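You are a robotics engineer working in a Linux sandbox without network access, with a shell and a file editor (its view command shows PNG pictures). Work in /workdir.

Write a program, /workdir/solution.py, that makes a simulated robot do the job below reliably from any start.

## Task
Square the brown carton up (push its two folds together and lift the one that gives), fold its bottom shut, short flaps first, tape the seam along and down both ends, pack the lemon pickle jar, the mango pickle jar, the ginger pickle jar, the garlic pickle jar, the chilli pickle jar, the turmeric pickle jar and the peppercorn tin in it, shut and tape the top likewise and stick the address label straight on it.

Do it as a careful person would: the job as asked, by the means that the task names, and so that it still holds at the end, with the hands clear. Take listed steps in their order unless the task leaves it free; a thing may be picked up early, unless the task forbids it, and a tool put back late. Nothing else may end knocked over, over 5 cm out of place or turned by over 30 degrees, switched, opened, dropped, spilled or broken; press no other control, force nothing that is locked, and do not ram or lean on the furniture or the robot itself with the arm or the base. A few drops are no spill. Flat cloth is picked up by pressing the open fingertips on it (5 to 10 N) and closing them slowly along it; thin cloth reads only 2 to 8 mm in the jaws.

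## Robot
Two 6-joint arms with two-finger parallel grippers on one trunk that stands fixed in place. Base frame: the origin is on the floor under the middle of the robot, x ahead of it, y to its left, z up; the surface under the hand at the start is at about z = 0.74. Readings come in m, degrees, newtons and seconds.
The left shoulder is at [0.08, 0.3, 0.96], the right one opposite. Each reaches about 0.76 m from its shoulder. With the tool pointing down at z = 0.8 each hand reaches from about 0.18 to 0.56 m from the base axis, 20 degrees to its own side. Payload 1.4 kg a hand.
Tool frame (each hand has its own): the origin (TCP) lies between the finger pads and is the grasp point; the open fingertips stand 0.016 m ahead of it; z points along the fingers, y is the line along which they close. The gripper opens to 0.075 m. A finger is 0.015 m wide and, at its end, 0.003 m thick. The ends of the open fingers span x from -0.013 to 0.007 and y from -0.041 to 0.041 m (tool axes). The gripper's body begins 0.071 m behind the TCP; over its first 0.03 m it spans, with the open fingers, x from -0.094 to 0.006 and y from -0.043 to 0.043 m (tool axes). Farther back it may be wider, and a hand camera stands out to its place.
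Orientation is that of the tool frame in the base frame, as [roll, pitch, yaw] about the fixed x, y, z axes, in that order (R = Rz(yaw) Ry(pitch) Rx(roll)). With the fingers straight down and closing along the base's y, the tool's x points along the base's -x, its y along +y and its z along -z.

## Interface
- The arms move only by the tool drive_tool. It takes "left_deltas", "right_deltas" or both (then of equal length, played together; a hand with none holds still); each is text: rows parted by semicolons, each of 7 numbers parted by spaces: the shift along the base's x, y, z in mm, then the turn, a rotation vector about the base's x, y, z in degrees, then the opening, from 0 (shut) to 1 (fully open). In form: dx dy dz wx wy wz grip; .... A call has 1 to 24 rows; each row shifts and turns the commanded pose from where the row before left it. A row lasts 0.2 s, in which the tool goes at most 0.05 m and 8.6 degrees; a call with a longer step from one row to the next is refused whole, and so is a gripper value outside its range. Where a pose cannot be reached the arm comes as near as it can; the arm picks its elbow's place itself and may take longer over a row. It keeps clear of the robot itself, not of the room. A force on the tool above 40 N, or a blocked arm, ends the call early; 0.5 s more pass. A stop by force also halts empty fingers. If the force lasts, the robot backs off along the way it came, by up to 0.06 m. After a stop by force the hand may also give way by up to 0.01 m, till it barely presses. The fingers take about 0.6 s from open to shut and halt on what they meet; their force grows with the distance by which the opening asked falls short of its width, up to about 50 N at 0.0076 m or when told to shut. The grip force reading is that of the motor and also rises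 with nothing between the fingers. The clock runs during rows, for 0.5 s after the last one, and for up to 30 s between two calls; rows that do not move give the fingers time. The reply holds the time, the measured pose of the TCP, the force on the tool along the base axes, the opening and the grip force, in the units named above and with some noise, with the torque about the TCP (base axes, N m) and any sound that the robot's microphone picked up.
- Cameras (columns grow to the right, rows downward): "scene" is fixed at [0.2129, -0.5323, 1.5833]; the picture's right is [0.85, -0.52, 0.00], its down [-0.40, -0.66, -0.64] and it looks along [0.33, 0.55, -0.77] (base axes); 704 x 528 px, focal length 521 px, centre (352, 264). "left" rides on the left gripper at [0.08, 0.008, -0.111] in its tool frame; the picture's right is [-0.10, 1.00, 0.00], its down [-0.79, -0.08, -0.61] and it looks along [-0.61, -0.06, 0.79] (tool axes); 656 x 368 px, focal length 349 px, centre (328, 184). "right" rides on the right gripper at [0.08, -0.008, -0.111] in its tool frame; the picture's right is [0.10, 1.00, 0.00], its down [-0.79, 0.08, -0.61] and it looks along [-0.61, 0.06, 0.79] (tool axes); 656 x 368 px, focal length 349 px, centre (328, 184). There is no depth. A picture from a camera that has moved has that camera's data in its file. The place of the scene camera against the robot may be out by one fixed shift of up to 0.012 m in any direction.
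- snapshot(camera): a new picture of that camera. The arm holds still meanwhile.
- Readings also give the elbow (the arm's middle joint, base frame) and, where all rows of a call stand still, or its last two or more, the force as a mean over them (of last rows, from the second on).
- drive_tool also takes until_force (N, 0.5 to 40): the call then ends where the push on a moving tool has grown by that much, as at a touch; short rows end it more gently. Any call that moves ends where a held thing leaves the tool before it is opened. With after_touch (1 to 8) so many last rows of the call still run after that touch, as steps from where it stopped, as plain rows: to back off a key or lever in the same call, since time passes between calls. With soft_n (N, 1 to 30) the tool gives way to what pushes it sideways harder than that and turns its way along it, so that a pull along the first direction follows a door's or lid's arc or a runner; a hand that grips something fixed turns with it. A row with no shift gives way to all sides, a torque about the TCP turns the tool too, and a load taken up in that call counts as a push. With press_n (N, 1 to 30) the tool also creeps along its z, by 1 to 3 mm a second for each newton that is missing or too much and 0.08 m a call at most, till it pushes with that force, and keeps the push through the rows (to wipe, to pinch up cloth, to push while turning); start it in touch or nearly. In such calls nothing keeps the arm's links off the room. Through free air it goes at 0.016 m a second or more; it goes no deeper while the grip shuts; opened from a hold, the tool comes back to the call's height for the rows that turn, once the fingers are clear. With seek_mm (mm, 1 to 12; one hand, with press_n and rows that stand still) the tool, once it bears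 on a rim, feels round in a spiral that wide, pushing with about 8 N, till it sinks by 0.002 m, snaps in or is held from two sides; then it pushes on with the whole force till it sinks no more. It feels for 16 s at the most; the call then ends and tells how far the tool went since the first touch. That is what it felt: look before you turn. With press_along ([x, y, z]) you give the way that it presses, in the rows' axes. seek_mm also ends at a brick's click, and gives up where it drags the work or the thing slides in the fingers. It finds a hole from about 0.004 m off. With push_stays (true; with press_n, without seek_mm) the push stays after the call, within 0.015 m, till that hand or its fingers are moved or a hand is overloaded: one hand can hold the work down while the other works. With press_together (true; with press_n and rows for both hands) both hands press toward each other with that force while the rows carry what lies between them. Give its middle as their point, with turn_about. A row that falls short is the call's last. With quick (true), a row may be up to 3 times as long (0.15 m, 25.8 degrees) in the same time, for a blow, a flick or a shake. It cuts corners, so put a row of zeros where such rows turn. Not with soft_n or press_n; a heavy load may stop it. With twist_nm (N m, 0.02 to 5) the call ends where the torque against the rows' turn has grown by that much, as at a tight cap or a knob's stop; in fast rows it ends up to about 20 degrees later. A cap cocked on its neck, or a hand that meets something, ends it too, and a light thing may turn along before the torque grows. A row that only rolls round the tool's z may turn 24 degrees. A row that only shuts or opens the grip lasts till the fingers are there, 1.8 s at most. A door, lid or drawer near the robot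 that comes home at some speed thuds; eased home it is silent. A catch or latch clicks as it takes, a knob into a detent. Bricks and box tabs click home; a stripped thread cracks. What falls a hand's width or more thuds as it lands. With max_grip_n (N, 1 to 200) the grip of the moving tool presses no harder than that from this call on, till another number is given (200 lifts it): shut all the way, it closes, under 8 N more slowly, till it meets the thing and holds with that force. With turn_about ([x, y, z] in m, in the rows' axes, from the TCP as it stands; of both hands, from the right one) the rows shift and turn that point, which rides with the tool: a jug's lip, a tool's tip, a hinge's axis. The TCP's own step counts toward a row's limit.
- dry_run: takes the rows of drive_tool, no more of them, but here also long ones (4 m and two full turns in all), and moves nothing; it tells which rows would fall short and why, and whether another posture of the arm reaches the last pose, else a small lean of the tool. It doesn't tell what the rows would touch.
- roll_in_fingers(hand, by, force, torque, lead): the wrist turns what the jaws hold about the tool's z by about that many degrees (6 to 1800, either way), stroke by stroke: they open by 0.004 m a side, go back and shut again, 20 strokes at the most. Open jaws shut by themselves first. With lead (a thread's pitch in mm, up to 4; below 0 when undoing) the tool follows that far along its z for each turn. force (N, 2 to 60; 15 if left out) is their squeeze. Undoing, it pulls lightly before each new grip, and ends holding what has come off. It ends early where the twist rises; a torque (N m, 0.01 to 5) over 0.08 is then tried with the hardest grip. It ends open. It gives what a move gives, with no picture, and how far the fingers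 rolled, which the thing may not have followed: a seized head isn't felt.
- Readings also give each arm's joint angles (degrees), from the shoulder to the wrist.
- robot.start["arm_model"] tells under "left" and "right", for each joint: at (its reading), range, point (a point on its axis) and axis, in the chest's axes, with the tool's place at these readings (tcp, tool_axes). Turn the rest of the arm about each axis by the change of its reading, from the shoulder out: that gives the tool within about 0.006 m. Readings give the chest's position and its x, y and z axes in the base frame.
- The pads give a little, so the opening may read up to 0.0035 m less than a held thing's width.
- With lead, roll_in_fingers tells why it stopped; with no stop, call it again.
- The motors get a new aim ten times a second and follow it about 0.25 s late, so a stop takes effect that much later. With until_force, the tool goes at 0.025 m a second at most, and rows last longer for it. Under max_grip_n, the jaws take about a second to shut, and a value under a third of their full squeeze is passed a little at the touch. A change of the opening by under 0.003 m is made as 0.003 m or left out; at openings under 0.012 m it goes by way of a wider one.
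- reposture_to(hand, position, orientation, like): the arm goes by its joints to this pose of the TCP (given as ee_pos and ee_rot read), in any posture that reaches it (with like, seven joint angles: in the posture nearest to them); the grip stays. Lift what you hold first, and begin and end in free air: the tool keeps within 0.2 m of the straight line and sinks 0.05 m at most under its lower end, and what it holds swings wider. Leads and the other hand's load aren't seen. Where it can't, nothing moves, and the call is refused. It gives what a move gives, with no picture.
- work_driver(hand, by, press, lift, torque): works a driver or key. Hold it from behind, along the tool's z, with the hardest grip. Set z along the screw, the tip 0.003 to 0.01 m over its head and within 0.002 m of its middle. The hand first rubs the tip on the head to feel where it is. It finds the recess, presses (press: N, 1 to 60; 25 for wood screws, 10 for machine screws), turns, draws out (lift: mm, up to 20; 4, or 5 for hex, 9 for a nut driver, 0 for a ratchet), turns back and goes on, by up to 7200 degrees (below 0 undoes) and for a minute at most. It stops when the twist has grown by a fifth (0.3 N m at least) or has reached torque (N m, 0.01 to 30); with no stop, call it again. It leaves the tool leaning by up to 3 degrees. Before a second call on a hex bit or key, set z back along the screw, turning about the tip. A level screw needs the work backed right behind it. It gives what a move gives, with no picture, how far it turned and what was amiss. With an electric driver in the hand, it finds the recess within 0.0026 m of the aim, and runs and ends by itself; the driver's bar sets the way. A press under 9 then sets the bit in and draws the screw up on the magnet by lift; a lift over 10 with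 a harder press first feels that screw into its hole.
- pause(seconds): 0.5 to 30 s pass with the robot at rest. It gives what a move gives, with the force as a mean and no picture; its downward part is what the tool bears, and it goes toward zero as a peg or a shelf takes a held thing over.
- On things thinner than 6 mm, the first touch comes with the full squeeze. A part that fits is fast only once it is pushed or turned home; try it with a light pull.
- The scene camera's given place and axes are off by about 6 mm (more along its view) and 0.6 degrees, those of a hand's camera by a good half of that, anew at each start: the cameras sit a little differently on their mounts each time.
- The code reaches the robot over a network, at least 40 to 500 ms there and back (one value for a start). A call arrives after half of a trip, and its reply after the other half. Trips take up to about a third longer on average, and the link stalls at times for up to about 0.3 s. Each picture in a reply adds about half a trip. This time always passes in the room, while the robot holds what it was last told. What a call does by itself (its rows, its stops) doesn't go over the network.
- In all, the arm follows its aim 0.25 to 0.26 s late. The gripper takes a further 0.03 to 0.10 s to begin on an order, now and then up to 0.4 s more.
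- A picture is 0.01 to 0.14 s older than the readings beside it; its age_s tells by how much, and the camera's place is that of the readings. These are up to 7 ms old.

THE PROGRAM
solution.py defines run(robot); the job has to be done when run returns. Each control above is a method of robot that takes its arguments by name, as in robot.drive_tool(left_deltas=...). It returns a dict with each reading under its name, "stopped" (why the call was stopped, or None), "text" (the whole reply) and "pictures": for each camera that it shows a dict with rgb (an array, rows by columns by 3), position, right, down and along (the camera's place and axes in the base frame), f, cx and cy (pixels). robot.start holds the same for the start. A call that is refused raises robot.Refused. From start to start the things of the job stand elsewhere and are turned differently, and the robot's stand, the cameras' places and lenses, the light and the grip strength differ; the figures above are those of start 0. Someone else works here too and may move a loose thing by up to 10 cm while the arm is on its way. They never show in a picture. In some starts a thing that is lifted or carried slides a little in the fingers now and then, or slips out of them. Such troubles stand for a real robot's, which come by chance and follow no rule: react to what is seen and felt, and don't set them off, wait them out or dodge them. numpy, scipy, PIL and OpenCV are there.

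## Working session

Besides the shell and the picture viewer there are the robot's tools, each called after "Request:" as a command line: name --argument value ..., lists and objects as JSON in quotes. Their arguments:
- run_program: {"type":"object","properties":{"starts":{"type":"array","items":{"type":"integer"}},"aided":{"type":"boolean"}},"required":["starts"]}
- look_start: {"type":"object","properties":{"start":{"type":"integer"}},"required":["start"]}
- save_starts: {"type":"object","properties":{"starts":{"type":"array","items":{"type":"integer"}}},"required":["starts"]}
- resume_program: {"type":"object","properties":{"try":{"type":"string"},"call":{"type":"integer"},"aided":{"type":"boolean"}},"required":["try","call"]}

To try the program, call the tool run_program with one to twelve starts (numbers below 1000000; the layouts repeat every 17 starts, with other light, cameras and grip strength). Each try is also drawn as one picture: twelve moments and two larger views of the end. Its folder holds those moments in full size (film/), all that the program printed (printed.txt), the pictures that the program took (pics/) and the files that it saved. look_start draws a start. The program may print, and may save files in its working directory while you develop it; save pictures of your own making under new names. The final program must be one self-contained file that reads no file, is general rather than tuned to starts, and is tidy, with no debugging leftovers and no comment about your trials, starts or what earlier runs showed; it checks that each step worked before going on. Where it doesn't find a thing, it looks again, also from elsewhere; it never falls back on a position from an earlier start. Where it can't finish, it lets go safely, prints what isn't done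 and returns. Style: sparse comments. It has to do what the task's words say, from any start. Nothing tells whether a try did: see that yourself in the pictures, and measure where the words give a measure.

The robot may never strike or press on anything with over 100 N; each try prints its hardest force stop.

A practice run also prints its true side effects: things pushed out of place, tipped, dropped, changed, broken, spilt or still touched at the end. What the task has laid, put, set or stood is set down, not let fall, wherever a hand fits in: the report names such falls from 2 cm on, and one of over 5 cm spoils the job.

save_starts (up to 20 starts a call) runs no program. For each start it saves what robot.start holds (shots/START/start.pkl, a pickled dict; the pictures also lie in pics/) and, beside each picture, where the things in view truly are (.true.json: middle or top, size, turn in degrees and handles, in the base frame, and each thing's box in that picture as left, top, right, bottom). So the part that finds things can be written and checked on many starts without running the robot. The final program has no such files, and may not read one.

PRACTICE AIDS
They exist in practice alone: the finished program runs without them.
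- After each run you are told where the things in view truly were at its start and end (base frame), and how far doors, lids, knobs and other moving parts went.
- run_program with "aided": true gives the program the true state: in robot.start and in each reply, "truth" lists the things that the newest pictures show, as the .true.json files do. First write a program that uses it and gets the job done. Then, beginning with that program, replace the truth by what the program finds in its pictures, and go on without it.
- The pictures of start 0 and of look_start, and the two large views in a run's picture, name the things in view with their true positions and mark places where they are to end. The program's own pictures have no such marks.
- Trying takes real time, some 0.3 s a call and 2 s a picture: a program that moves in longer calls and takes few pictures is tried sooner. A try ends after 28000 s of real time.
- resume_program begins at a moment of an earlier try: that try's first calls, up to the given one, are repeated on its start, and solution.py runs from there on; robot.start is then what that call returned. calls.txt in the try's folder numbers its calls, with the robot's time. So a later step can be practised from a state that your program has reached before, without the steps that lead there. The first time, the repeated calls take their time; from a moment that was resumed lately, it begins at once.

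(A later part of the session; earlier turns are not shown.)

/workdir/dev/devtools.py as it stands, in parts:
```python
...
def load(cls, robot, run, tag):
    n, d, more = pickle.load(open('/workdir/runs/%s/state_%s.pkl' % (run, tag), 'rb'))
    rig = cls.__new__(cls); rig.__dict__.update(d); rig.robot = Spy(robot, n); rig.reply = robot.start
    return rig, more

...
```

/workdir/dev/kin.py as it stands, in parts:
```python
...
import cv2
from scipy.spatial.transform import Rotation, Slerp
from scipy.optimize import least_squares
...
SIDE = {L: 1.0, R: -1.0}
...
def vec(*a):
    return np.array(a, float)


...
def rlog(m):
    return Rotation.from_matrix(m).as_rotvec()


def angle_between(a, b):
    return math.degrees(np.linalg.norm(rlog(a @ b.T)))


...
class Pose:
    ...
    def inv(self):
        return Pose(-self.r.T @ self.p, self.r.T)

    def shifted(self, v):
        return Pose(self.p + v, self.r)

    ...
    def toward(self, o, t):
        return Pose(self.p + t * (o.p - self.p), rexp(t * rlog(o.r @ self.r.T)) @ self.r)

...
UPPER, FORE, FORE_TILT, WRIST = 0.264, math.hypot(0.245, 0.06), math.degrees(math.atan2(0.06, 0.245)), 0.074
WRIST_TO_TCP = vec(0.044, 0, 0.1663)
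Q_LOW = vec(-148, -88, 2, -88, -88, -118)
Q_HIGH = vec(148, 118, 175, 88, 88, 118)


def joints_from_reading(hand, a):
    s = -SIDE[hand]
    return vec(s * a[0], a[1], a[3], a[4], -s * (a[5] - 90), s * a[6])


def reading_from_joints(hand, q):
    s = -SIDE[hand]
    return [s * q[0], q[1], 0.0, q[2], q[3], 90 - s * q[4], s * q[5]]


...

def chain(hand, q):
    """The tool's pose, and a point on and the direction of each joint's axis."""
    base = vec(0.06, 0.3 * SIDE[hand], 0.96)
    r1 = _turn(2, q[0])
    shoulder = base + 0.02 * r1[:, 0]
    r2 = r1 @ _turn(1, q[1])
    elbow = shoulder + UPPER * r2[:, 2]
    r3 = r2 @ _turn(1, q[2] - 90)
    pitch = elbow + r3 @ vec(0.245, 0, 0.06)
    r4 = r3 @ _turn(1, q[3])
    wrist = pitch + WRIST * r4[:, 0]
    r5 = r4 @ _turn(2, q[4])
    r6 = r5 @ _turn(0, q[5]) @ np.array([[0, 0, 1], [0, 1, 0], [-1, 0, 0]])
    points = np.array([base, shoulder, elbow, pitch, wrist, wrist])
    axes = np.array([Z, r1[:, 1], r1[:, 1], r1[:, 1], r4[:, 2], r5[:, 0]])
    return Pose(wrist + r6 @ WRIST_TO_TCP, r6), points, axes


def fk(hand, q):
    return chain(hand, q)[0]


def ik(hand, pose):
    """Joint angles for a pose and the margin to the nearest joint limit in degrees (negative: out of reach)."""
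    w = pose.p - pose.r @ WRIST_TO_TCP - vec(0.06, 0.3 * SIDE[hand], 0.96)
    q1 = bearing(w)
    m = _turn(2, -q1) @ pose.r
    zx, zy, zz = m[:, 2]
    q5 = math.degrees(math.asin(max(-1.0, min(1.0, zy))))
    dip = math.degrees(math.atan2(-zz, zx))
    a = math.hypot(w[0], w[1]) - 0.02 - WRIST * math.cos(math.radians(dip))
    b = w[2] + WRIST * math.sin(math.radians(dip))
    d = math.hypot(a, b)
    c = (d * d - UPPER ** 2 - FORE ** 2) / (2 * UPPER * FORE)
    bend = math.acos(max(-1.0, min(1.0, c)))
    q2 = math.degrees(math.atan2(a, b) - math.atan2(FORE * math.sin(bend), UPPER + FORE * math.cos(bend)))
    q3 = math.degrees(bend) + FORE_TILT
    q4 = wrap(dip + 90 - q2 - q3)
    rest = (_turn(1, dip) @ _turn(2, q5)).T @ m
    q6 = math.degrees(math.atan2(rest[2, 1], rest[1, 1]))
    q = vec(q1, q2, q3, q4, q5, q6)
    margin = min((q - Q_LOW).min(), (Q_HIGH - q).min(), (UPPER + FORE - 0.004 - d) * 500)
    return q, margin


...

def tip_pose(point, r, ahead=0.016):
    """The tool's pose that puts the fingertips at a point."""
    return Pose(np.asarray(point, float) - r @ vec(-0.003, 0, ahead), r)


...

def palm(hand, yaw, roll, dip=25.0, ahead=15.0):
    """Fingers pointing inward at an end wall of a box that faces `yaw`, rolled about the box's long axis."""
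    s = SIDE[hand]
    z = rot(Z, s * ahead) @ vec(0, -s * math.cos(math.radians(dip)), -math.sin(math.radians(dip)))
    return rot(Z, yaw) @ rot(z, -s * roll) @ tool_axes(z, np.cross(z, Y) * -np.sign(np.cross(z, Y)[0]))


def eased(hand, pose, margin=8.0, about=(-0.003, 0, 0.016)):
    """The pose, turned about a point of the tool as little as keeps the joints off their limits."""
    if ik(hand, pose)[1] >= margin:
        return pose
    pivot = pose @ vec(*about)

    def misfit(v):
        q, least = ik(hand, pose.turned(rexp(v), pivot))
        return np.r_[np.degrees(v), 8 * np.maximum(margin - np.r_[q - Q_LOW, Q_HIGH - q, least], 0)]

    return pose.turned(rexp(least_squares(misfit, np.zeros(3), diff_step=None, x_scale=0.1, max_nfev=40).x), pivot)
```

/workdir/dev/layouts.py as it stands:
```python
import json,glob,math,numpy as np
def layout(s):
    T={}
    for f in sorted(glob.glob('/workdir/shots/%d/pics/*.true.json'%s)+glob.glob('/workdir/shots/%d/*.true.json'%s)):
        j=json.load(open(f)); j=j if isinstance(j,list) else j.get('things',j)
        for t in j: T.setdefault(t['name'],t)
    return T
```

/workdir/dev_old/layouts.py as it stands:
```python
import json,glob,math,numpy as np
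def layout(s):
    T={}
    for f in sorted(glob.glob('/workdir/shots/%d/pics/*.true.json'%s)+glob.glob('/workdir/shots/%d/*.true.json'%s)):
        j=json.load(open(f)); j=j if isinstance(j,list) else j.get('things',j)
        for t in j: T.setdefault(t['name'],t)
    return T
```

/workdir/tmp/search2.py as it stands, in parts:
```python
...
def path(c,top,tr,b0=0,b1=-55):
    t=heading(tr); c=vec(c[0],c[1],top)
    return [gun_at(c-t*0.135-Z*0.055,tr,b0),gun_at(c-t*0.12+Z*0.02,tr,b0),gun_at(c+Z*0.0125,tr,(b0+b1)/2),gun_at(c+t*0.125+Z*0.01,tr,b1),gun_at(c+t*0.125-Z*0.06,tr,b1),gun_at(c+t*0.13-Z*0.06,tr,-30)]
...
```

```bash
cd /workdir/runs; for n in 040 042 066 068 071 072 073 074 075 076; do echo "=== $n"; grep -v '^import\|^from' ${n}_start*/solution.py; done; cut -c1-130 040_start6/printed.txt | grep -v '^  \[' | grep fold | tail -n 8;  cut -c1-130 036_start6/printed.txt | head -n 9
```

```text
=== 040
def run(robot):
    g,_=load(Job,robot,'036_start6','far')
    box=rim_now(g)
    flaps={}; seam=bearing(box.r[:,0])
    for h,axes in ((L,hand_axes(seam+150,55,0)),(R,down(seam-78,48))):
        out=-Y*SIDE[h]; along=np.sign(flap_frame(box,out,0).r[:,0]@box.r[:,0])*0.02
        flaps[h]=(out,along,lambda a,axes=axes:axes)
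    def on(h,a,r,off=0.004,F=0):
        o,s,x=flaps[h]; n=flap_frame(box,o,a).r[:,2]
        return loaded(h,eased(h,tip_pose(flap_frame(box,o,a)@vec(s,r,off),x(a)),14),-F*unit(n+0.5*Z))
    g.go({h:on(h,0,0.068,0.02) for h in flaps},speed=0.1,rest=1)
    def rep(aim,now,push):
        print('    ',round(aim),[(round(now[h]),round(push[h],1)) for h in (L,R)])
    print(g.fold(box,flaps,60,lambda a:np.interp(a,(0,12,90),(0,9,8)),report=rep)); bx(g,'sym')
    keep=dict(g.aim)
    for h in (R,L):
        g.go({h:[on(h,72,0.06,F=9),on(h,90,0.056,F=11)]},speed=0.06,rest=5); bx(g,'shut')
        g.go({h:on(h,58,0.062,F=3)},speed=0.08)
    g.go({h:[on(h,58,0.062,F=1),on(h,40,0.066,0.01),on(h,10,0.09,0.01)] for h in flaps},speed=0.1); bx(g,'free')
    box=rim_now(g); seam=bearing(box.r[:,0]); g.blocks={'a%d'%i:b for i,b in enumerate(panels(box,(90,90,48,48)))}
    G=Pose((0.34,-0.387,0.769)); N=grasp(0.015,0,0,deep=0.008)
    g.travel({R:(G@N).shifted((0,0,0.08))},grip={R:1})
    hold=tip_pose(box@vec(0.075,0,0.002),down(seam+180,30))
    g.travel({L:hold.shifted(0.08*Z)},grip={L:1}); bx(g,'over'); save(g,'over',box=box); print(box.inv()@g.tip(L)); g.look(L)
    hold=hold.shifted((g.aim[L].p-g.pose[L].p)*(1,1,0))
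    g.go({L:[hold.shifted(0.035*Z),loaded(L,hold.shifted(0.015*Z),-8*Z),loaded(L,hold,-18*Z)]},speed=0.05,rest=2); bx(g,'hold'); print(box.inv()@g.tip(L)); g.look(L)
    save(g,'hold',box=box)
    g.go({R:G@N},rest=2); g.jaws({R:0})
    G2=Pose((0.40,-0.45,0.769),rot(Z,55))
    g.go({R:[(G@N).shifted((0,0,0.03)),(G2@N).shifted((0,0,0.03))]},speed=0.12,rest=1)
    g.go({R:[(G2@N).shifted((0,0,0.003))]},speed=0.06,rest=2)
    g.jaws({R:0.7}); g.go({R:(G2@N).shifted((0,0,0.07))})
    V=grasp(0.05,20,1,deep=0.008)
    g.swing({R:(G2@V).shifted((0,0,0.07))}); g.look('scene'); t=g.robot.seen.get('red tape gun')
    G2=Pose(t['handles'][0],rot(Z,t['yaw']))
    g.go({R:G2@V},rest=2); g.jaws({R:0}); show(g,'shut',[R])
    g.go({R:(G2@V).shifted((0,0,0.16))},speed=0.1,rest=1)
    box=rim_now(g); seam=bearing(box.r[:,0])
    T=gun_command(gun_at(box@vec(-0.17,0,-0.04),seam,0))
    g.swing({R:[T.shifted(vec(0,-0.06,0.04)),T]}); gs(g,'upright',box,(R,'scene'))
    save(g,'upright',box=box)
=== 042
def run(robot):
    g,m=load(Job,robot,'040_start6','hold')
    g.call('pause',seconds=0.5); show(g,'0',[L])
    g.go({L:g.aim[L]},rest=1); show(g,'still',[L])
    g.go({L:g.aim[L]},grip={L:0.6},rest=3); show(g,'narrow',[L]); bx(g,'hold')
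    G=Pose((0.34,-0.387,0.769)); N=grasp(0.015,0,0,deep=0.008)
    g.go({R:G@N},rest=2); g.jaws({R:0})
    G2=Pose((0.40,-0.45,0.769),rot(Z,55))
    g.go({R:[(G@N).shifted((0,0,0.03)),(G2@N).shifted((0,0,0.03))]},speed=0.12,rest=1)
    g.go({R:[(G2@N).shifted((0,0,0.003))]},speed=0.06,rest=2)
    g.jaws({R:0.7}); g.go({R:(G2@N).shifted((0,0,0.07))})
    V=grasp(0.05,20,1,deep=0.008)
    g.swing({R:(G2@V).shifted((0,0,0.07))}); g.look('scene'); t=g.robot.seen.get('red tape gun'); print(t['handles'],t['yaw'])
    G2=Pose(t['handles'][0],rot(Z,t['yaw']))
    g.go({R:G2@V},rest=2); g.jaws({R:0}); show(g,'shut',[R]); g.look(R)
    g.go({R:(G2@V).shifted((0,0,0.16))},speed=0.1,rest=1); show(g,'lift')
    box=rim_now(g); seam=bearing(box.r[:,0])
    T=gun_command(gun_at(box@vec(-0.17,0,-0.04),seam,0))
    g.swing({R:[T.shifted(vec(0,-0.06,0.04)),T]}); gs(g,'upright',box); show(g,'up')
    save(g,'upright',box=box)
=== 066
def run(robot):
    g,m=load(Job,robot,'055_start6','taped'); box=m['box']; goal=Pose((0.46,-0.06,box.p[2]),rot(Z,146))
    def note(t):
        g.look('scene'); f=true_box(g.robot); b=goal; up=b.r.T@f.r[:,2]
        print('#%d'%g.robot.n,'c',np.round(f.p,3),'turn %.0f'%math.degrees(math.atan2(up[0],-up[2])),'y',np.round(b.r.T@f.r[:,1],2),*[np.round(f.inv()@t[h]*1000) for h in (L,R)],'z %.3f %.3f'%(t[L][2],t[R][2]),'F %.0f %.0f'%tuple(g.force[h]@b.r[:,1] for h in (L,R)))
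    g.note=note
    base=g.stand_on_end(box,goal); bx(g,'end'); f=true_box(g.robot); print(np.round(base.inv()@(f@(-0.048*Z)),3), base@(0.048*Z))
    g.blocks={'box':(base@Pose(0.088*Z),vec(0.11,0.08,0.088))}
    g.go({h:g.aim[h].shifted(-0.03*g.aim[h].r[:,2]) for h in (L,R)})
    g.travel({L:Pose((0.33,0.27,0.98),down(-10))})
    g.set_upright(base,Pose((0.47,-0.06,0),rot(Z,146))); bx(g,'up'); del g.note; save(g,'upright')
=== 068
def run(robot):
    g,m=load(Job,robot,'066_start6','upright'); g.held={}
    g.blocks={}; box=rim_now(g); g.blocks={'box':(box.shifted(-0.008*Z),vec(0.11,0.08,0.088))}
    g.travel({R:Pose((0.2,-0.55,0.98),down(-60))})
    goal=Pose((0.375,0.05,box.p[2]),rot(Z,143)); g.shift(box,goal); box=rim_now(g); print(box.p,bearing(box.r[:,0]))
    jars={'lemon':vec(0.26,0.24,.81),'garlic':vec(0.402,0.403,.81),'chilli':vec(0.566,0.22,.81),'ginger':vec(0.609,0.344,.81),'turmeric':vec(0.604,0.131,.81),'peppercorn':vec(0.643,0.263,.792)}
    def truth(name):
        for c in (L,'scene'):
            g.look(c)
            for n,t in g.robot.seen.items():
                if n.startswith(name): return vec(*t['centre']),t['tilt']
        return vec(0,0,0),-1
    def grab(name,top,leans,deep):
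        for k in range(4):
            g.blocks['it']=jar_block(top)
            ways=jar_grips(L,top,list(jars.values()),[bb],leans,deep)
            if not ways or ways[0][0]<0.3: return top,None
            s,pose=ways[0]; above=pose.shifted(0.035*Z-0.01*pose.r[:,2])
            g.travel({L:above},grip={L:1}); bias=g.settle(L,above,1)
            c,_=truth(name); new=c*vec(1,1,0)+top*Z
            if np.linalg.norm(new-top)>0.004: print('  moved',new-top); top=new; continue
            g.go({L:pose.shifted(bias)},speed=0.08); g.jaws({L:0},max_grip_n=30); at=g.pose[L]; g.look(L)
            g.go({L:g.aim[L].shifted(0.02*Z)},speed=0.08,rest=1)
            print(name,'score %.2f lean %.0f w%.4f'%(s,math.degrees(math.acos(-pose.r[2,2])),g.width[L]))
            if g.width[L]>0.035: del g.blocks['it']; return top,at
            g.go({L:above},grip={L:1})
    for name,(sx,sy,lean,cam) in zip(list(jars),SLOTS[:5]+SLOTS[6:]):
        top=jars.pop(name); bb=(box.shifted(-0.008*Z),vec(0.11,0.08,0.088)); deep=-0.005 if name=='peppercorn' else 0.004
        g.blocks={'box':bb,**{k:jar_block(v) for k,v in jars.items()}}
        top,at=grab(name,top,(lean,),deep)
        if at is None:
            top,at=grab(name,top,(0,20,35,50),0.004)
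            new=vec(0.5,0.31,top[2]); spin=rot(Z,bearing(new-vec(0.06,0.3,0))-bearing(-at.r[:,0]))
            end=at.turned(spin,top).shifted(new-top); g.held={L:np.array([[0,0,0.01,0.03],[0.02*at.r[2,0]*-1,0,0.035,0.03]])}
            g.go({L:g.aim[L].shifted(0.07*Z)}); g.travel({L:end.shifted(0.09*Z)}); g.held={}
            bias=g.settle(L,end.shifted(0.015*Z),1); g.go({L:end.shifted(bias-0.002*Z)},speed=0.05,rest=1); g.jaws({L:1}); g.go({L:g.aim[L].shifted(0.04*Z-0.01*end.r[:,2])})
            c,tl=truth(name); print('  staged',np.round((c-new)[:2]*1000),tl)
            top,at=grab(name,c*vec(1,1,0)+top*Z,(lean,),deep)
        drop=at.p[2]-TABLE; g.held={L:moved(Pose(r=at.r.T),np.array([[0,0,-0.015,0.027],[0,0,0.02-drop,0.03]]))}
        g.go({L:g.aim[L].shifted(0.07*Z-0.03*unit((top-vec(0.06,0.3,0))*vec(1,1,0)))})
        r=down(bearing(-box.r@cam),lean); P=lambda x,y,z:Pose(box@vec(x,y,0)*vec(1,1,0)+Z*(z+drop),r)
        ins=(0.85*sx,0.7*sy)
        g.travel({L:P(*ins,0.94)}); g.look(L); g.go({L:P(*ins,0.85)},speed=0.12)
        bias=g.settle(L,P(sx,sy,0.832)); c,tl=truth(name); print('  hover',np.round((box.inv()@c)[:2]*1000-vec(sx,sy)*1000),tl)
        g.go({L:P(sx,sy,max(FLOOR,0.814-drop-0.01*(lean>0))).shifted(bias)},speed=0.06,rest=1); z=g.pose[L].p[2]-drop
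        g.jaws({L:(g.width[L]+0.011)/0.075}); g.held={}; g.go({L:[P(sx,sy,0.79).shifted(bias),P(*ins,0.83),P(*ins,0.89)]},speed=0.12)
        c,tl=truth(name); box=rim_now(g); print('  placed',np.round((box.inv()@c)[:2]*1000-vec(sx,sy)*1000),tl,'z cmd %.3f ->%.3f'%(z,c[2]),'box',box.p[:2],'%.1f'%bearing(box.r[:,0]))
    g.look(L); g.shift(box,Pose((0.47,-0.06,box.p[2]),rot(Z,146))); bx(g,'shifted'); save(g,'packed')
=== 071
def run(robot):
    g,m=load(Job,robot,'068_start6','packed'); g.held={}
    box=rim_now(g); seam=bearing(box.r[:,0]); print(box.p,seam)
    g.blocks={'box':(box.shifted(-0.008*Z),vec(0.11,0.08,0.088))}
    def lb(a,r=0.06,off=0.004,F=0):
        f=flap_frame(box,X,a)
        return loaded(L,tip_pose(f@vec(0,r,off)-0.012*box.r[:,1],down(seam+180,62)),-F*f.r[:,2])
    rR=down(seam-90,12); pad=vec(-0.003,0.0385,0.016); pad[1]*=-np.sign((box.r.T@rR)[0,1])
    def ra(a,r=0.066,off=0.004,F=0):
        f=flap_frame(box,-X,a)
        return loaded(R,eased(R,Pose(f@vec(0,r,off)+0.04*box.r[:,1]-rR@pad,rR),8),-F*f.r[:,2])
    g.travel({L:lb(0,off=0.03),R:ra(0,0.11,0.03)},grip={L:0,R:1})
    g.go({L:lb(0,off=0.01),R:ra(0,0.062,0.02)},speed=0.1); bx(g,'ready'); print(box.inv()@g.tip(L),box.inv()@(g.pose[R]@pad))
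    bias=np.zeros(3)
    for a,b in ((20,12),(45,30),(75,50),(101,70),(101,78),(101,80)):
        g.go({L:lb(a,0.06-a*0.0001,F=4),R:ra(b,0.069,F=4).shifted(bias)},speed=0.08); bx(g,'%d %d'%(a,b))
        miss=ra(b,0.069).p-g.pose[R].p; print('   ',box.r.T@miss)
        bias+=0.6*miss*vec(1,1,0)
    g.go({R:[ra(93,0.069,F=4).shifted(bias*0.7),ra(100,0.069,F=10).shifted(bias*0.5)]},speed=0.08,rest=1); bx(g,'A'); print(box.inv()@g.tip(L),box.inv()@g.tip(R)); g.look(R)
    g.go({L:[lb(80,0.05,0.01),lb(60,0.04,0.04)]},speed=0.1); bx(g,'L off'); print(box.inv()@g.tip(R))
    save(g,'pressed',box=box)
    def on(h,a,r=0.062,off=0.004,F=0):
        o,s,x={L:(-Y,0.055,hand_axes(seam+140,60,-20)),R:(Y,-0.03,down(seam-78,48))}[h]; f=flap_frame(box,o,a)
        return loaded(h,eased(h,tip_pose(f@vec(0,r,off)+s*box.r[:,0],x),14),-F*unit(f.r[:,2]+0.3*Z))
    g.blocks={'a%d'%i:b for i,b in enumerate(panels(box,(90,90,0,0)))}
    g.travel({L:on(L,0,off=0.025)}); bx(g,'far ready')
    for a,F in ((10,6),(30,8),(50,8),(70,9),(90,14)):
        g.go({L:on(L,a,F=F)},speed=0.08,rest=1); bx(g,'far %d'%a)
    g.go({R:g.pose[R].shifted(0.1*Z-0.02*rR[:,2])},speed=0.12); bx(g,'R off')
    g.blocks={'a%d'%i:b for i,b in enumerate(panels(box,(90,90,0,90)))}
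    g.travel({R:on(R,0,off=0.025)},grip={R:0})
    for a,F in ((10,6),(30,8),(50,8),(70,9),(90,11)):
        g.go({R:on(R,a,F=F)},speed=0.08,rest=1); bx(g,'near %d'%a)
    g.go({h:[on(h,58,F=2),on(h,40,0.066,0.01),on(h,10,0.09,0.01)] for h in (L,R)},speed=0.1); bx(g,'off')
    save(g,'long',box=box)
=== 072
def run(robot):
    g,m=load(Job,robot,'071_start6','pressed'); g.held={}; box=m['box']; seam=bearing(box.r[:,0])
    S={L:(-Y,0.045,hand_axes(seam+135,60,-20)),R:(Y,-0.03,down(seam-78,48))}
    flaps={h:(o,s*np.sign(flap_frame(box,o,0).r[:,0]@box.r[:,0]),lambda a,x=x:x) for h,(o,s,x) in S.items()}
    def on(h,a,r=0.062,off=0.004,F=0):
        o,s,x=S[h]; f=flap_frame(box,o,a)
        return loaded(h,eased(h,tip_pose(f@vec(0,r,off)+s*box.r[:,0],x),14),-F*unit(f.r[:,2]+0.5*Z))
    def rep(aim,now,push):
        bx(g,'%d %s'%(aim,[(round(now[h]),round(push[h],1),np.round(box.inv()@g.tip(h),3).tolist()) for h in now]))
    force=lambda a:np.interp(a,(0,12,90),(0,9,8))
    g.blocks={'a%d'%i:b for i,b in enumerate(panels(box,(90,90,0,0)))}
    g.travel({L:on(L,0,0.07,0.025)})
    print(g.fold(box,{L:flaps[L]},62,force,report=rep))
    g.go({L:[on(L,72,0.06,F=9),on(L,90,0.056,F=14)]},speed=0.06,rest=2); bx(g,'shut')
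    g.go({R:g.pose[R].shifted(0.1*Z-0.02*g.pose[R].r[:,2])},speed=0.12); bx(g,'R off')
    save(g,'far',box=box)
    g.blocks={'a%d'%i:b for i,b in enumerate(panels(box,(90,90,0,90)))}
    g.travel({R:on(R,0,0.07,0.025)},grip={R:0})
    print(g.fold(box,{R:flaps[R]},62,force,report=rep))
    g.go({R:[on(R,72,0.06,F=9),on(R,90,0.056,F=11)]},speed=0.06,rest=2); bx(g,'shut')
    g.go({h:[on(h,58,F=2),on(h,40,0.066,0.01),on(h,10,0.09,0.01)] for h in (L,R)},speed=0.1); bx(g,'off')
    save(g,'long',box=box)
=== 073
def run(robot):
    g,m=load(Job,robot,'072_start6','long'); g.held={}
    box=rim_now(g); seam=bearing(box.r[:,0]); g.blocks={'a%d'%i:b for i,b in enumerate(panels(box,(90,90,48,48)))}
    t=g.robot.truth.get('red tape gun'); G2=Pose((0.40,-0.45,0.769),rot(Z,50)); V=grasp(0.05,20,1,deep=0.008)
    g.blocks['gun']=(G2@Pose((0.09,0,0)),vec(0.16,0.07,0.03))
    g.travel({R:(G2@V).shifted(0.07*Z)},grip={R:1}); g.look(R); g.look('scene'); t=g.robot.seen['red tape gun']; print(t['handles'],t['yaw'])
    G2=Pose(t['handles'][0],rot(Z,t['yaw']))
    g.hold_seam(box); bx(g,'hold'); g.look(L)
    g.go({R:G2@V},rest=2); g.jaws({R:0},max_grip_n=200); g.look(R)
    g.go({R:(G2@V).shifted((0,0,0.16))},speed=0.1,rest=1)
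    box=rim_now(g); seam=bearing(box.r[:,0])
    T=gun_command(gun_at(box@vec(-0.17,0,0.0),seam,0))
    g.swing({R:[T.shifted(vec(0,-0.06,0.04)),T]}); save(g,'upright',box=box)
    def note(tag,at):
        if tag=='view': g.look(L); g.look(R); bx(g,'')
        else: print(tag,np.round(at*1000),np.round(box.r.T@g.force[R]))
    g.tape(box,note)
    g.swing({R:[T.shifted(vec(0,-0.06,0.05)),(G2@V).shifted((0,0,0.16))]}); g.go({R:(G2@V).shifted((0,0,0.03))},speed=0.1); g.go({R:(G2@V).shifted((0,0,0.006))},speed=0.05,rest=2)
    g.jaws({R:0.7}); g.go({R:(G2@V).shifted((0,0,0.1))}); box=rim_now(g); seam=bearing(box.r[:,0])
    g.blocks={'box':(box.shifted(-0.048*Z),vec(0.11,0.08,0.048))}
    g.travel({L:tip_pose(box@vec(0.12,0,0.03),down(seam+180,15))},grip={L:1}); g.look(L)
    save(g,'taped',box=box)
=== 074
def run(robot):
    g,m=load(Job,robot,'073_start6','upright'); g.held={}; box=m['box']; seam=bearing(box.r[:,0]); T=g.aim[R]
    G2=Pose((0.396,-0.456,0.769),rot(Z,50)); V=grasp(0.05,20,1,deep=0.008)
    def note(tag,at):
        if tag=='view': g.look(L); bx(g,'')
        else: print(tag,np.round(at*1000),np.round(box.r.T@g.force[R]))
    g.tape(box,note)
    g.swing({R:[T.shifted(vec(0,-0.06,0.05)),(G2@V).shifted((0,0,0.16))]}); g.go({R:(G2@V).shifted((0,0,0.03))},speed=0.1); g.go({R:(G2@V).shifted((0,0,0.006))},speed=0.05,rest=2)
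    g.jaws({R:0.7}); g.go({R:(G2@V).shifted((0,0,0.1))}); box=rim_now(g); seam=bearing(box.r[:,0])
    g.blocks={'box':(box.shifted(-0.048*Z),vec(0.11,0.08,0.048))}
    g.travel({L:tip_pose(box@vec(0.12,0,0.03),down(seam+180,15))},grip={L:1}); g.look(L)
    save(g,'taped',box=box)
=== 075
def ax(d,inc): 
    z=heading(d)*math.cos(math.radians(inc))-Z*math.sin(math.radians(inc)); return tool_axes(z,-heading(d+90))
def lab(g,tag,cams=('scene',)):
    for c in cams:
        g.look(c); t=g.robot.seen.get('address label'); print(tag,c,t and (t['centre'],t['yaw'],t['tilt'],t['foot_top_z']),np.round(g.tip(R),3),np.round(g.force[R]),g.width[R])
def run(robot):
    g,m=load(Job,robot,'074_start6','taped'); g.held={}; box=m['box']; seam=bearing(box.r[:,0])
    G2=Pose((0.396,-0.456,0.769),rot(Z,44)); g.blocks['gun']=(G2@Pose((0.09,0,0)),vec(0.16,0.07,0.03)); g.blocks['feeder']=(Pose((0.676,-0.31,0.777)),vec(0.06,0.06,0.04))
    c=vec(0.65,-0.31,0.815); d=0; u=heading(d); P=tip_pose(c-0.039*u,ax(d,28))
    g.travel({L:Pose((0.33,0.25,0.98),down(0)),R:P.shifted(-0.05*u+0.02*Z)},grip={R:0.5})
    bias=g.settle(R,P.shifted(-0.04*u)); lab(g,'before',(R,'scene'))
    g.go({R:P.shifted(bias)},speed=0.05,rest=1); lab(g,'at',(R,))
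    g.jaws({R:0}); lab(g,'shut',(R,)); save(g,'shut',box=box)
    for k in (0.02,0.05,0.09,0.13):
        g.go({R:P.shifted(bias-k*u+0.35*k*Z)},speed=0.05,rest=1); lab(g,'pull %.2f'%k)
    g.go({R:g.aim[R].shifted(0.06*Z)}); lab(g,'up',(R,'scene'))
    g.held={R:np.array([[x,0,z,0.03] for x in (-0.02,0.02) for z in (0.04,0.09)])}
    Q=tip_pose(box@vec(0.039,0.034,0.09),ax(seam+180,20))
    g.travel({R:Q}); lab(g,'over',(R,'scene')); save(g,'over',box=box)
=== 076
def ax(d,inc): 
    z=heading(d)*math.cos(math.radians(inc))-Z*math.sin(math.radians(inc)); return tool_axes(z,-heading(d+90))
def run(robot):
    g,m=load(Job,robot,'075_start6','over'); g.held={}; box=m['box']; seam=bearing(box.r[:,0])
    def lab(tag,cams=('scene',)):
        for c in cams:
            g.look(c); t=g.robot.seen.get('address label'); print(tag,c[0],t and (np.round(1000*(box.inv()@vec(*t['centre']))),round(wrap(t['yaw']-90-seam,180)),t['tilt'],t['foot_top_z']),np.round(1000*(box.inv()@g.tip(R))),np.round(box.r.T@g.force[R]))
    Q=lambda x,z,inc=20:tip_pose(box@vec(x,0.034,z),ax(seam+180,inc))
    bias=g.settle(R,Q(0.022,0.075)); lab('hover')
    for x,z in ((0.022,0.055),(0.03,0.04),(0.036,0.025),(0.04,0.008)):
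        g.go({R:Q(x,z).shifted(bias)},speed=0.05); lab('lay')
    lab('laid',(R,)); save(g,'laid',box=box)
    g.go({R:Q(0.04,0.014).shifted(bias)},grip={R:0.2},speed=0.03,rest=3); lab('open',(R,))
    for x in (0.055,0.075,0.11):
        g.go({R:Q(x,0.014).shifted(bias)},speed=0.04); lab('back')
    g.go({R:Q(0.11,0.08)}); lab('free',(R,'scene')); save(g,'free',box=box)
[40, 44, 46, 40, 32]
[14, 14, 14, 14, 15]
#145 in walls [91.4] c[ 0.461 -0.043  0.869] u127 tilt180 bb=1 bt=2 fb=0 ft=1 lb=163 rb=164 rt=-0 
#147 free walls [91.4] c[ 0.46  -0.044  0.869] u127 tilt179 bb=1 fb=0 ft=1 lb=94 rb=97 rt=-0 
#149 in walls [91.8] c[ 0.462 -0.044  0.869] u127 tilt180 bb=1 bt=2 fb=0 ft=1 lb=163 rb=164 rt=-0 
#151 free walls [91.7] c[ 0.461 -0.045  0.869] u127 tilt179 bb=1 fb=0 ft=1 lb=98 rb=99 rt=-0 
#153 in walls [91.8] c[ 0.462 -0.044  0.869] u127 tilt180 bb=1 bt=2 fb=0 ft=1 lb=162 rb=165 rt=-0 
#155 free walls [91.8] c[ 0.461 -0.045  0.869] u127 tilt179 bb=1 fb=0 ft=1 lb=98 rb=100 rt=-0 
SAVED short at call 155 t 226.5
```

```bash
cd /workdir; grep -v '^import\|^from' runs/035_start6/solution.py | head -n 16; cat tmp/lay.py | head -n 30; python - <<'P'
import sys; sys.path.insert(0,'dev')
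from layouts import layout
for s in range(17):
    T=layout(s); g=T.get('red tape gun'); l=T.get('address label'); c=T.get('brown carton'); k=T.get('lemon coaster')
    J=[t['centre'] for n,t in T.items() if 'jar' in n or ' tin' in n]
    print(s,'gun',g and g['handles'][0][:2],'lab',l and (l['centre'][:2],l['yaw']),'c',c and (c['centre'][:2],c['yaw']),'coaster',k and k['centre'][:2],len(J),'x %.2f %.2f y %.2f'%(min(j[0] for j in J),max(j[0] for j in J),max(j[1] for j in J)))
P
```

```text
def run(robot):
    g=Job(Spy(robot,125))
    g.place(L,g.pose[L]); g.place(R,g.pose[R])
    box=rim_now(g); bx(g,'start')
    g.go({h:eased(h,g.aim[h].shifted(0.08*Z),15) for h in (L,R)})
    g.blocks={'box':(box,vec(0.115,0.085,0.085))}
    g.travel({R:tip_pose(vec(0.33,-0.27,0.95),down(20,20))})
    tube=Pose((0.45,-0.05,0.82))
    a=tipped(tube,box,bend=22)[2][-1]; spot=Pose((0.455,-0.045,0.916),rot(Z,127)); b=tipped(tube,spot,bend=22)[2][-1]
    g.travel({L:a.shifted(-0.03*a.r[:,2]+0.06*Z)},grip={L:0.6}); g.go({L:a},speed=0.08,rest=1); g.jaws({L:0}); bx(g,'held')
    g.go({L:[a.shifted(0.018*Z),b.shifted(0.018*Z),b]},speed=0.06,rest=1); g.jaws({L:0.5}); g.go({L:b.shifted(-0.04*b.r[:,2]+0.07*Z)}); bx(g,'moved')
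    g.jaws({L:0}); save(g,'moved')
    box=rim_now(g); g.blocks={'box':(box,vec(0.115,0.085,0.085))}
    flaps={}; seam=bearing(box.r[:,0])
    for h,axes in ((L,hand_axes(seam+155,55,0)),(R,down(seam-78,36))):
        out=-Y*SIDE[h]; along=np.sign(flap_frame(box,out,0).r[:,0]@box.r[:,0])*0.02
import sys; sys.path.insert(0,'/workdir/dev')
from viz import *
from layouts import layout
ims=[]
for s in range(17):
    c=cam('/workdir/shots/%d/pics/000_scene'%s)
    im=ortho(c,0.1,0.9,-0.65,0.65,0.74,res=0.0028,grid=0.1)
    d=ImageDraw.Draw(im); T=layout(s)
    for n,t in T.items():
        if 'jar' in n or 'tin' in n:
            x,y=t['centre'][:2]; u,v=(0.65-y)/0.0028,(0.9-x)/0.0028; d.ellipse([u-9,v-9,u+9,v+9],outline=(255,0,255))
    d.text((200,5),str(s),fill=(255,255,0))
    ims.append(im)
mont(ims,'/workdir/tmp/m.png',4,1.0)
0 gun None lab ([0.766, -0.304], -66.0) c ([0.401, 0.014], -78.0) coaster None 7 x 0.30 0.62 y 0.45
1 gun None lab ([0.649, -0.354], -66.0) c ([0.396, -0.011], -100.0) coaster None 7 x 0.27 0.62 y 0.30
2 gun None lab ([0.65, -0.41], -90.0) c ([0.435, -0.07], -90.0) coaster None 7 x 0.30 0.54 y 0.28
3 gun None lab ([0.667, -0.34], -90.0) c ([0.365, 0.053], -57.0) coaster None 7 x 0.33 0.65 y 0.38
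4 gun None lab ([0.739, -0.323], -100.0) c ([0.45, -0.048], -97.0) coaster None 7 x 0.28 0.54 y 0.38
5 gun None lab ([0.678, -0.339], -119.0) c ([0.403, 0.038], -69.0) coaster None 7 x 0.30 0.65 y 0.41
6 gun None lab ([0.65, -0.31], -90.0) c ([0.435, 0.03], -90.0) coaster None 7 x 0.26 0.64 y 0.40
7 gun None lab ([0.686, -0.374], -72.0) c ([0.354, 0.014], -97.0) coaster None 7 x 0.22 0.58 y 0.34
8 gun None lab ([0.654, -0.331], -82.0) c ([0.375, -0.027], -61.0) coaster None 7 x 0.26 0.58 y 0.41
9 gun None lab ([0.65, -0.31], -90.0) c ([0.435, 0.03], -90.0) coaster None 7 x 0.30 0.64 y 0.39
10 gun None lab ([0.72, -0.395], -77.0) c ([0.448, -0.029], -95.0) coaster None 7 x 0.34 0.69 y 0.37
11 gun [0.34, -0.437] lab ([0.646, -0.319], -100.0) c None coaster [0.435, -0.635] 7 x 0.31 0.67 y 0.37
12 gun None lab ([0.778, -0.341], -95.0) c ([0.449, -0.054], -83.0) coaster None 7 x 0.32 0.67 y 0.35
13 gun None lab ([0.7, -0.26], -90.0) c ([0.43, 0.059], -88.0) coaster None 7 x 0.36 0.69 y 0.42
14 gun None lab ([0.679, -0.308], -76.0) c ([0.385, 0.06], -59.0) coaster None 7 x 0.30 0.58 y 0.39
15 gun None lab ([0.671, -0.297], -123.0) c ([0.438, 0.056], -72.0) coaster None 7 x 0.32 0.65 y 0.48
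16 gun None lab ([0.7, -0.31], -90.0) c ([0.485, 0.03], -90.0) coaster None 7 x 0.37 0.66 y 0.39
```

```bash
cd /workdir; rm -rf dev_v2; cp -r dev dev_v2; python - <<'P'
s=open('dev/kin.py').read()
s=s.replace('''Q_HIGH = vec(148, 118, 175, 88, 88, 118)
''','''Q_HIGH = vec(148, 118, 175, 88, 88, 118)

# How far each arm's joints (degrees) and foot (m) lie from where they are read; the survey finds it.
AS_READ = np.zeros(9)
ERROR = {L: AS_READ, R: AS_READ}
''')
s=s.replace('''def chain(hand, q):
    """The tool's pose, and a point on and the direction of each joint's axis."""
    base = vec(0.06, 0.3 * SIDE[hand], 0.96)
''','''def foot(hand):
    return vec(0.06, 0.3 * SIDE[hand], 0.96)


def chain(hand, q, error=None):
    """The tool's pose, and a point on and the direction of each joint's axis."""
    error = ERROR[hand] if error is None else error
    q, base = q + error[:6], foot(hand) + error[6:]
''')
s=s.replace('''def fk(hand, q):
    return chain(hand, q)[0]''','''def fk(hand, q, error=None):
    return chain(hand, q, error)[0]''')
s=s.replace('''def ik(hand, pose):''','''def ik(hand, pose, error=None):''')
s=s.replace('''    w = pose.p - pose.r @ WRIST_TO_TCP - vec(0.06, 0.3 * SIDE[hand], 0.96)''','''    error = ERROR[hand] if error is None else error
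    w = pose.p - pose.r @ WRIST_TO_TCP - foot(hand) - error[6:]''')
s=s.replace("    q = vec(q1, q2, q3, q4, q5, q6)\n","    q = vec(q1, q2, q3, q4, q5, q6) - error[:6]\n")
a=s.index('def palm(');b=s.index('def eased(');s=s[:a]+s[b:]
s=s.replace('import Rotation, Slerp','import Rotation').replace(', diff_step=None','')
open('dev/kin.py','w').write(s)
P
cat > dev/motion.py <<'P'
from kin import *
import re


class Trouble(Exception):
    pass


class Rig:
    """Both arms: readings, the commanded poses and motion along paths."""

    def __init__(self, robot):
        self.robot = robot
        self.reading, self.q, self.force, self.width = {}, {}, {}, {}
        self.read(robot.start)
        self.aim, self.sent = dict(self.reading), dict(self.reading)
        self.grip = {h: min(1.0, self.width[h] / 0.0745) for h in (L, R)}

    def read(self, reply):
        self.reply = reply
        for h in (L, R) if 'clock' in reply else ():
            self.reading[h] = Pose(reply[h + '_ee_pos'], Rotation.from_euler('xyz', reply[h + '_ee_rot'], degrees=True).as_matrix())
            self.q[h] = joints_from_reading(h, reply[h + '_joint angles'])
            self.force[h] = np.array(reply.get(h + '_mean force', reply[h + '_wrist_force']), float)
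            self.width[h] = reply[h + '_width']
        self.pose = {h: self.reading[h] @ fk(h, self.q[h], AS_READ).inv() @ fk(h, self.q[h]) for h in (L, R)}

    def call(self, name, **args):
        self.read(getattr(self.robot, name)(**args))
        return self.reply

    def tip(self, hand):
        return self.pose[hand] @ TIP

    def play(self, paths, **options):
        """Plays lists of (pose, grip), one entry a row; returns why it stopped, or None."""
        n = max(len(p) for p in paths.values())
        rows = {}
        for h, path in paths.items():
            rows[h], last = [], self.sent[h]
            for pose, grip in list(path) + [path[-1]] * (n - len(path)):
                q, margin = ik(h, pose)
                if margin < -5:
                    raise Trouble('the %s hand cannot reach %s' % (h, np.round(pose.p, 2)))
                to = fk(h, q, AS_READ)
                last = last.toward(to, 1 / max(1, np.linalg.norm(to.p - last.p) / 0.0495, angle_between(to.r, last.r) / 8.5))
                rows[h].append((pose, last, grip))
        for i in range(0, n, 24):
            parts = {h: [(self.aim[h], self.sent[h], self.grip[h])] + rows[h][i:i + 24] for h in rows}
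            text = {h + '_deltas': ';'.join('%.3f %.3f %.3f %.3f %.3f %.3f %.4f' % (*(b.p - a.p) * 1000, *np.degrees(rlog(b.r @ a.r.T)), grip)
                                            for (_, a, _), (_, b, grip) in zip(part, part[1:])) for h, part in parts.items()}
            reply = self.call('drive_tool', **text, **options)
            row = re.search(r'row (\d+)', reply['stopped'] or '')
            for h, part in parts.items():
                self.aim[h], self.sent[h], self.grip[h] = part[min(int(row.group(1)), len(part) - 1) if row else -1]
                if row:
                    self.aim[h], self.sent[h] = self.pose[h], self.reading[h]
            if reply['stopped']:
                return reply['stopped']
            for key, note in reply.items():
                short = re.findall(r'short by ([\d.]+) m and ([\d.]+) deg', str(note)) if 'out of reach' in key else []
                if any(float(m) > 0.015 or float(deg) > 12 for m, deg in short):
                    raise Trouble(key)
        return None

    def place(self, hand, pose):
        """Goes to a pose given outright, which also brings the commanded pose back in step."""
        q = ik(hand, pose)[0]
        to = fk(hand, q, AS_READ)
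        self.call('reposture_to', hand=hand, position=to.p.tolist(), like=[float(v) for v in reading_from_joints(hand, q)],
                  orientation=Rotation.from_matrix(to.r).as_euler('xyz', degrees=True).tolist())
        self.aim[hand], self.sent[hand] = pose, to

    def go(self, targets, speed=0.2, turn=38.0, grip=None, rest=0, **options):
        """Straight moves through each hand's list of poses, in step with one another."""
        targets = {h: [eased(h, p, 4) for p in ([t] if isinstance(t, Pose) else t)] for h, t in targets.items()}
        paths, at = {h: [] for h in targets}, self.aim
        for k in range(max(len(t) for t in targets.values())):
            to = {h: t[min(k, len(t) - 1)] for h, t in targets.items()}
            seconds = max(max(np.linalg.norm(to[h].p - at[h].p) / speed, angle_between(to[h].r, at[h].r) / turn) for h in to)
            n = max(1, math.ceil(seconds / 0.2 - 1e-6))
            for h in to:
                paths[h] += [(at[h].toward(to[h], (i + 1) / n), (grip or {}).get(h, self.grip[h])) for i in range(n)]
            at = to
        return self.play({h: path + [path[-1]] * rest for h, path in paths.items()}, **options)

    def swing(self, targets, grip=None, speed=0.22, **options):
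        """Moves through each hand's list of poses with the joints turning evenly."""
        paths = {}
        for h, poses in targets.items():
            q, paths[h] = ik(h, self.aim[h])[0], []
            for pose in [poses] if isinstance(poses, Pose) else poses:
                to = ik(h, eased(h, pose, 4))[0]
                fine = [fk(h, q + (to - q) * t) for t in np.linspace(0, 1, 13)]
                seconds = 12 * max(max(np.linalg.norm(a.p - b.p) / speed, angle_between(a.r, b.r) / 40.0) for a, b in zip(fine, fine[1:]))
                n = max(1, math.ceil(seconds / 0.2), math.ceil(np.abs(to - q).max() / 12))
                paths[h] += [(fk(h, q + (to - q) * (i + 1) / n), (grip or {}).get(h, self.grip[h])) for i in range(n)]
                q = to
        return self.play(paths, **options)

    def jaws(self, grips, **options):
        return self.play({h: [(self.aim[h], g)] for h, g in grips.items()}, **options)

    def settle(self, hand, pose, tries=2, within=0.002, speed=0.1):
        """Goes to the pose and makes up for what the soft joints leave; returns the offset that this took."""
        bias = np.zeros(3)
        for k in range(tries + 1):
            self.go({hand: pose.shifted(bias)}, speed=speed)
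            miss = pose.p - self.pose[hand].p
            if k == tries or np.linalg.norm(miss) < within:
                return bias
            bias = bias + 0.85 * miss
P
python - <<'P'
s=open('/workdir/dev/kin.py').read()
s=s.replace('''def tip_pose(point, r, ahead=0.016):
    """The tool's pose that puts the fingertips at a point."""
    return Pose(np.asarray(point, float) - r @ vec(-0.003, 0, ahead), r)''','''def tip_pose(point, r, tip=TIP):
    """The tool's pose that puts the fingertips at a point."""
    return Pose(np.asarray(point, float) - r @ tip, r)''')
s=s.replace("WRIST_TO_TCP = vec(0.044, 0, 0.1663)\n","WRIST_TO_TCP, TIP = vec(0.044, 0, 0.1663), vec(-0.003, 0, 0.016)\n").replace('about=(-0.003, 0, 0.016)','about=TIP').replace('pose @ vec(*about)','pose @ about')
open('/workdir/dev/kin.py','w').write(s)
P
grep -h -o "stopped[^|]*" -r runs/0[4-7]*/calls.txt | sed 's/[0-9.]\+/N/g' | sort | uniq -c | sort -rn | head; python - <<'P'
import sys,glob,re,collections; sys.path.insert(0,'/workdir/dev')
import pickle
C=collections.Counter()
for f in glob.glob('/workdir/runs/*/log.pkl'):
    f=open(f,'rb')
    while True:
        try: n,name,a,r=pickle.load(f)
        except Exception: break
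        if r.get('stopped'): C[re.sub(r'[\d.]+','N',r['stopped'])[:230]]+=1
for k,v in C.most_common(12): print(v,k)
P
```

```text
5 stopped in row N (right hand): the force on the tool passed its limit at N N (the readings are from after the stop); the commanded pose is now the measured one
5 stopped in row N (left hand): the arm was blocked (hand on something outside); the commanded pose is now the measured one
5 stopped in row N (right hand): the force on the tool changed by as much as was asked; the commanded pose now lies on the row's line, as far along as the tool got
4 stopped in row N (left hand): the force on the tool changed by as much as was asked; the commanded pose now lies on the row's line, as far along as the tool got
2 stopped in row N (left hand): the held thing left the tool; the commanded pose is now the measured one
2 stopped in row N (right hand): the arm was blocked; the commanded pose is now the measured one
1 stopped in row N (left hand): the arm was blocked; the commanded pose is now the measured one
```

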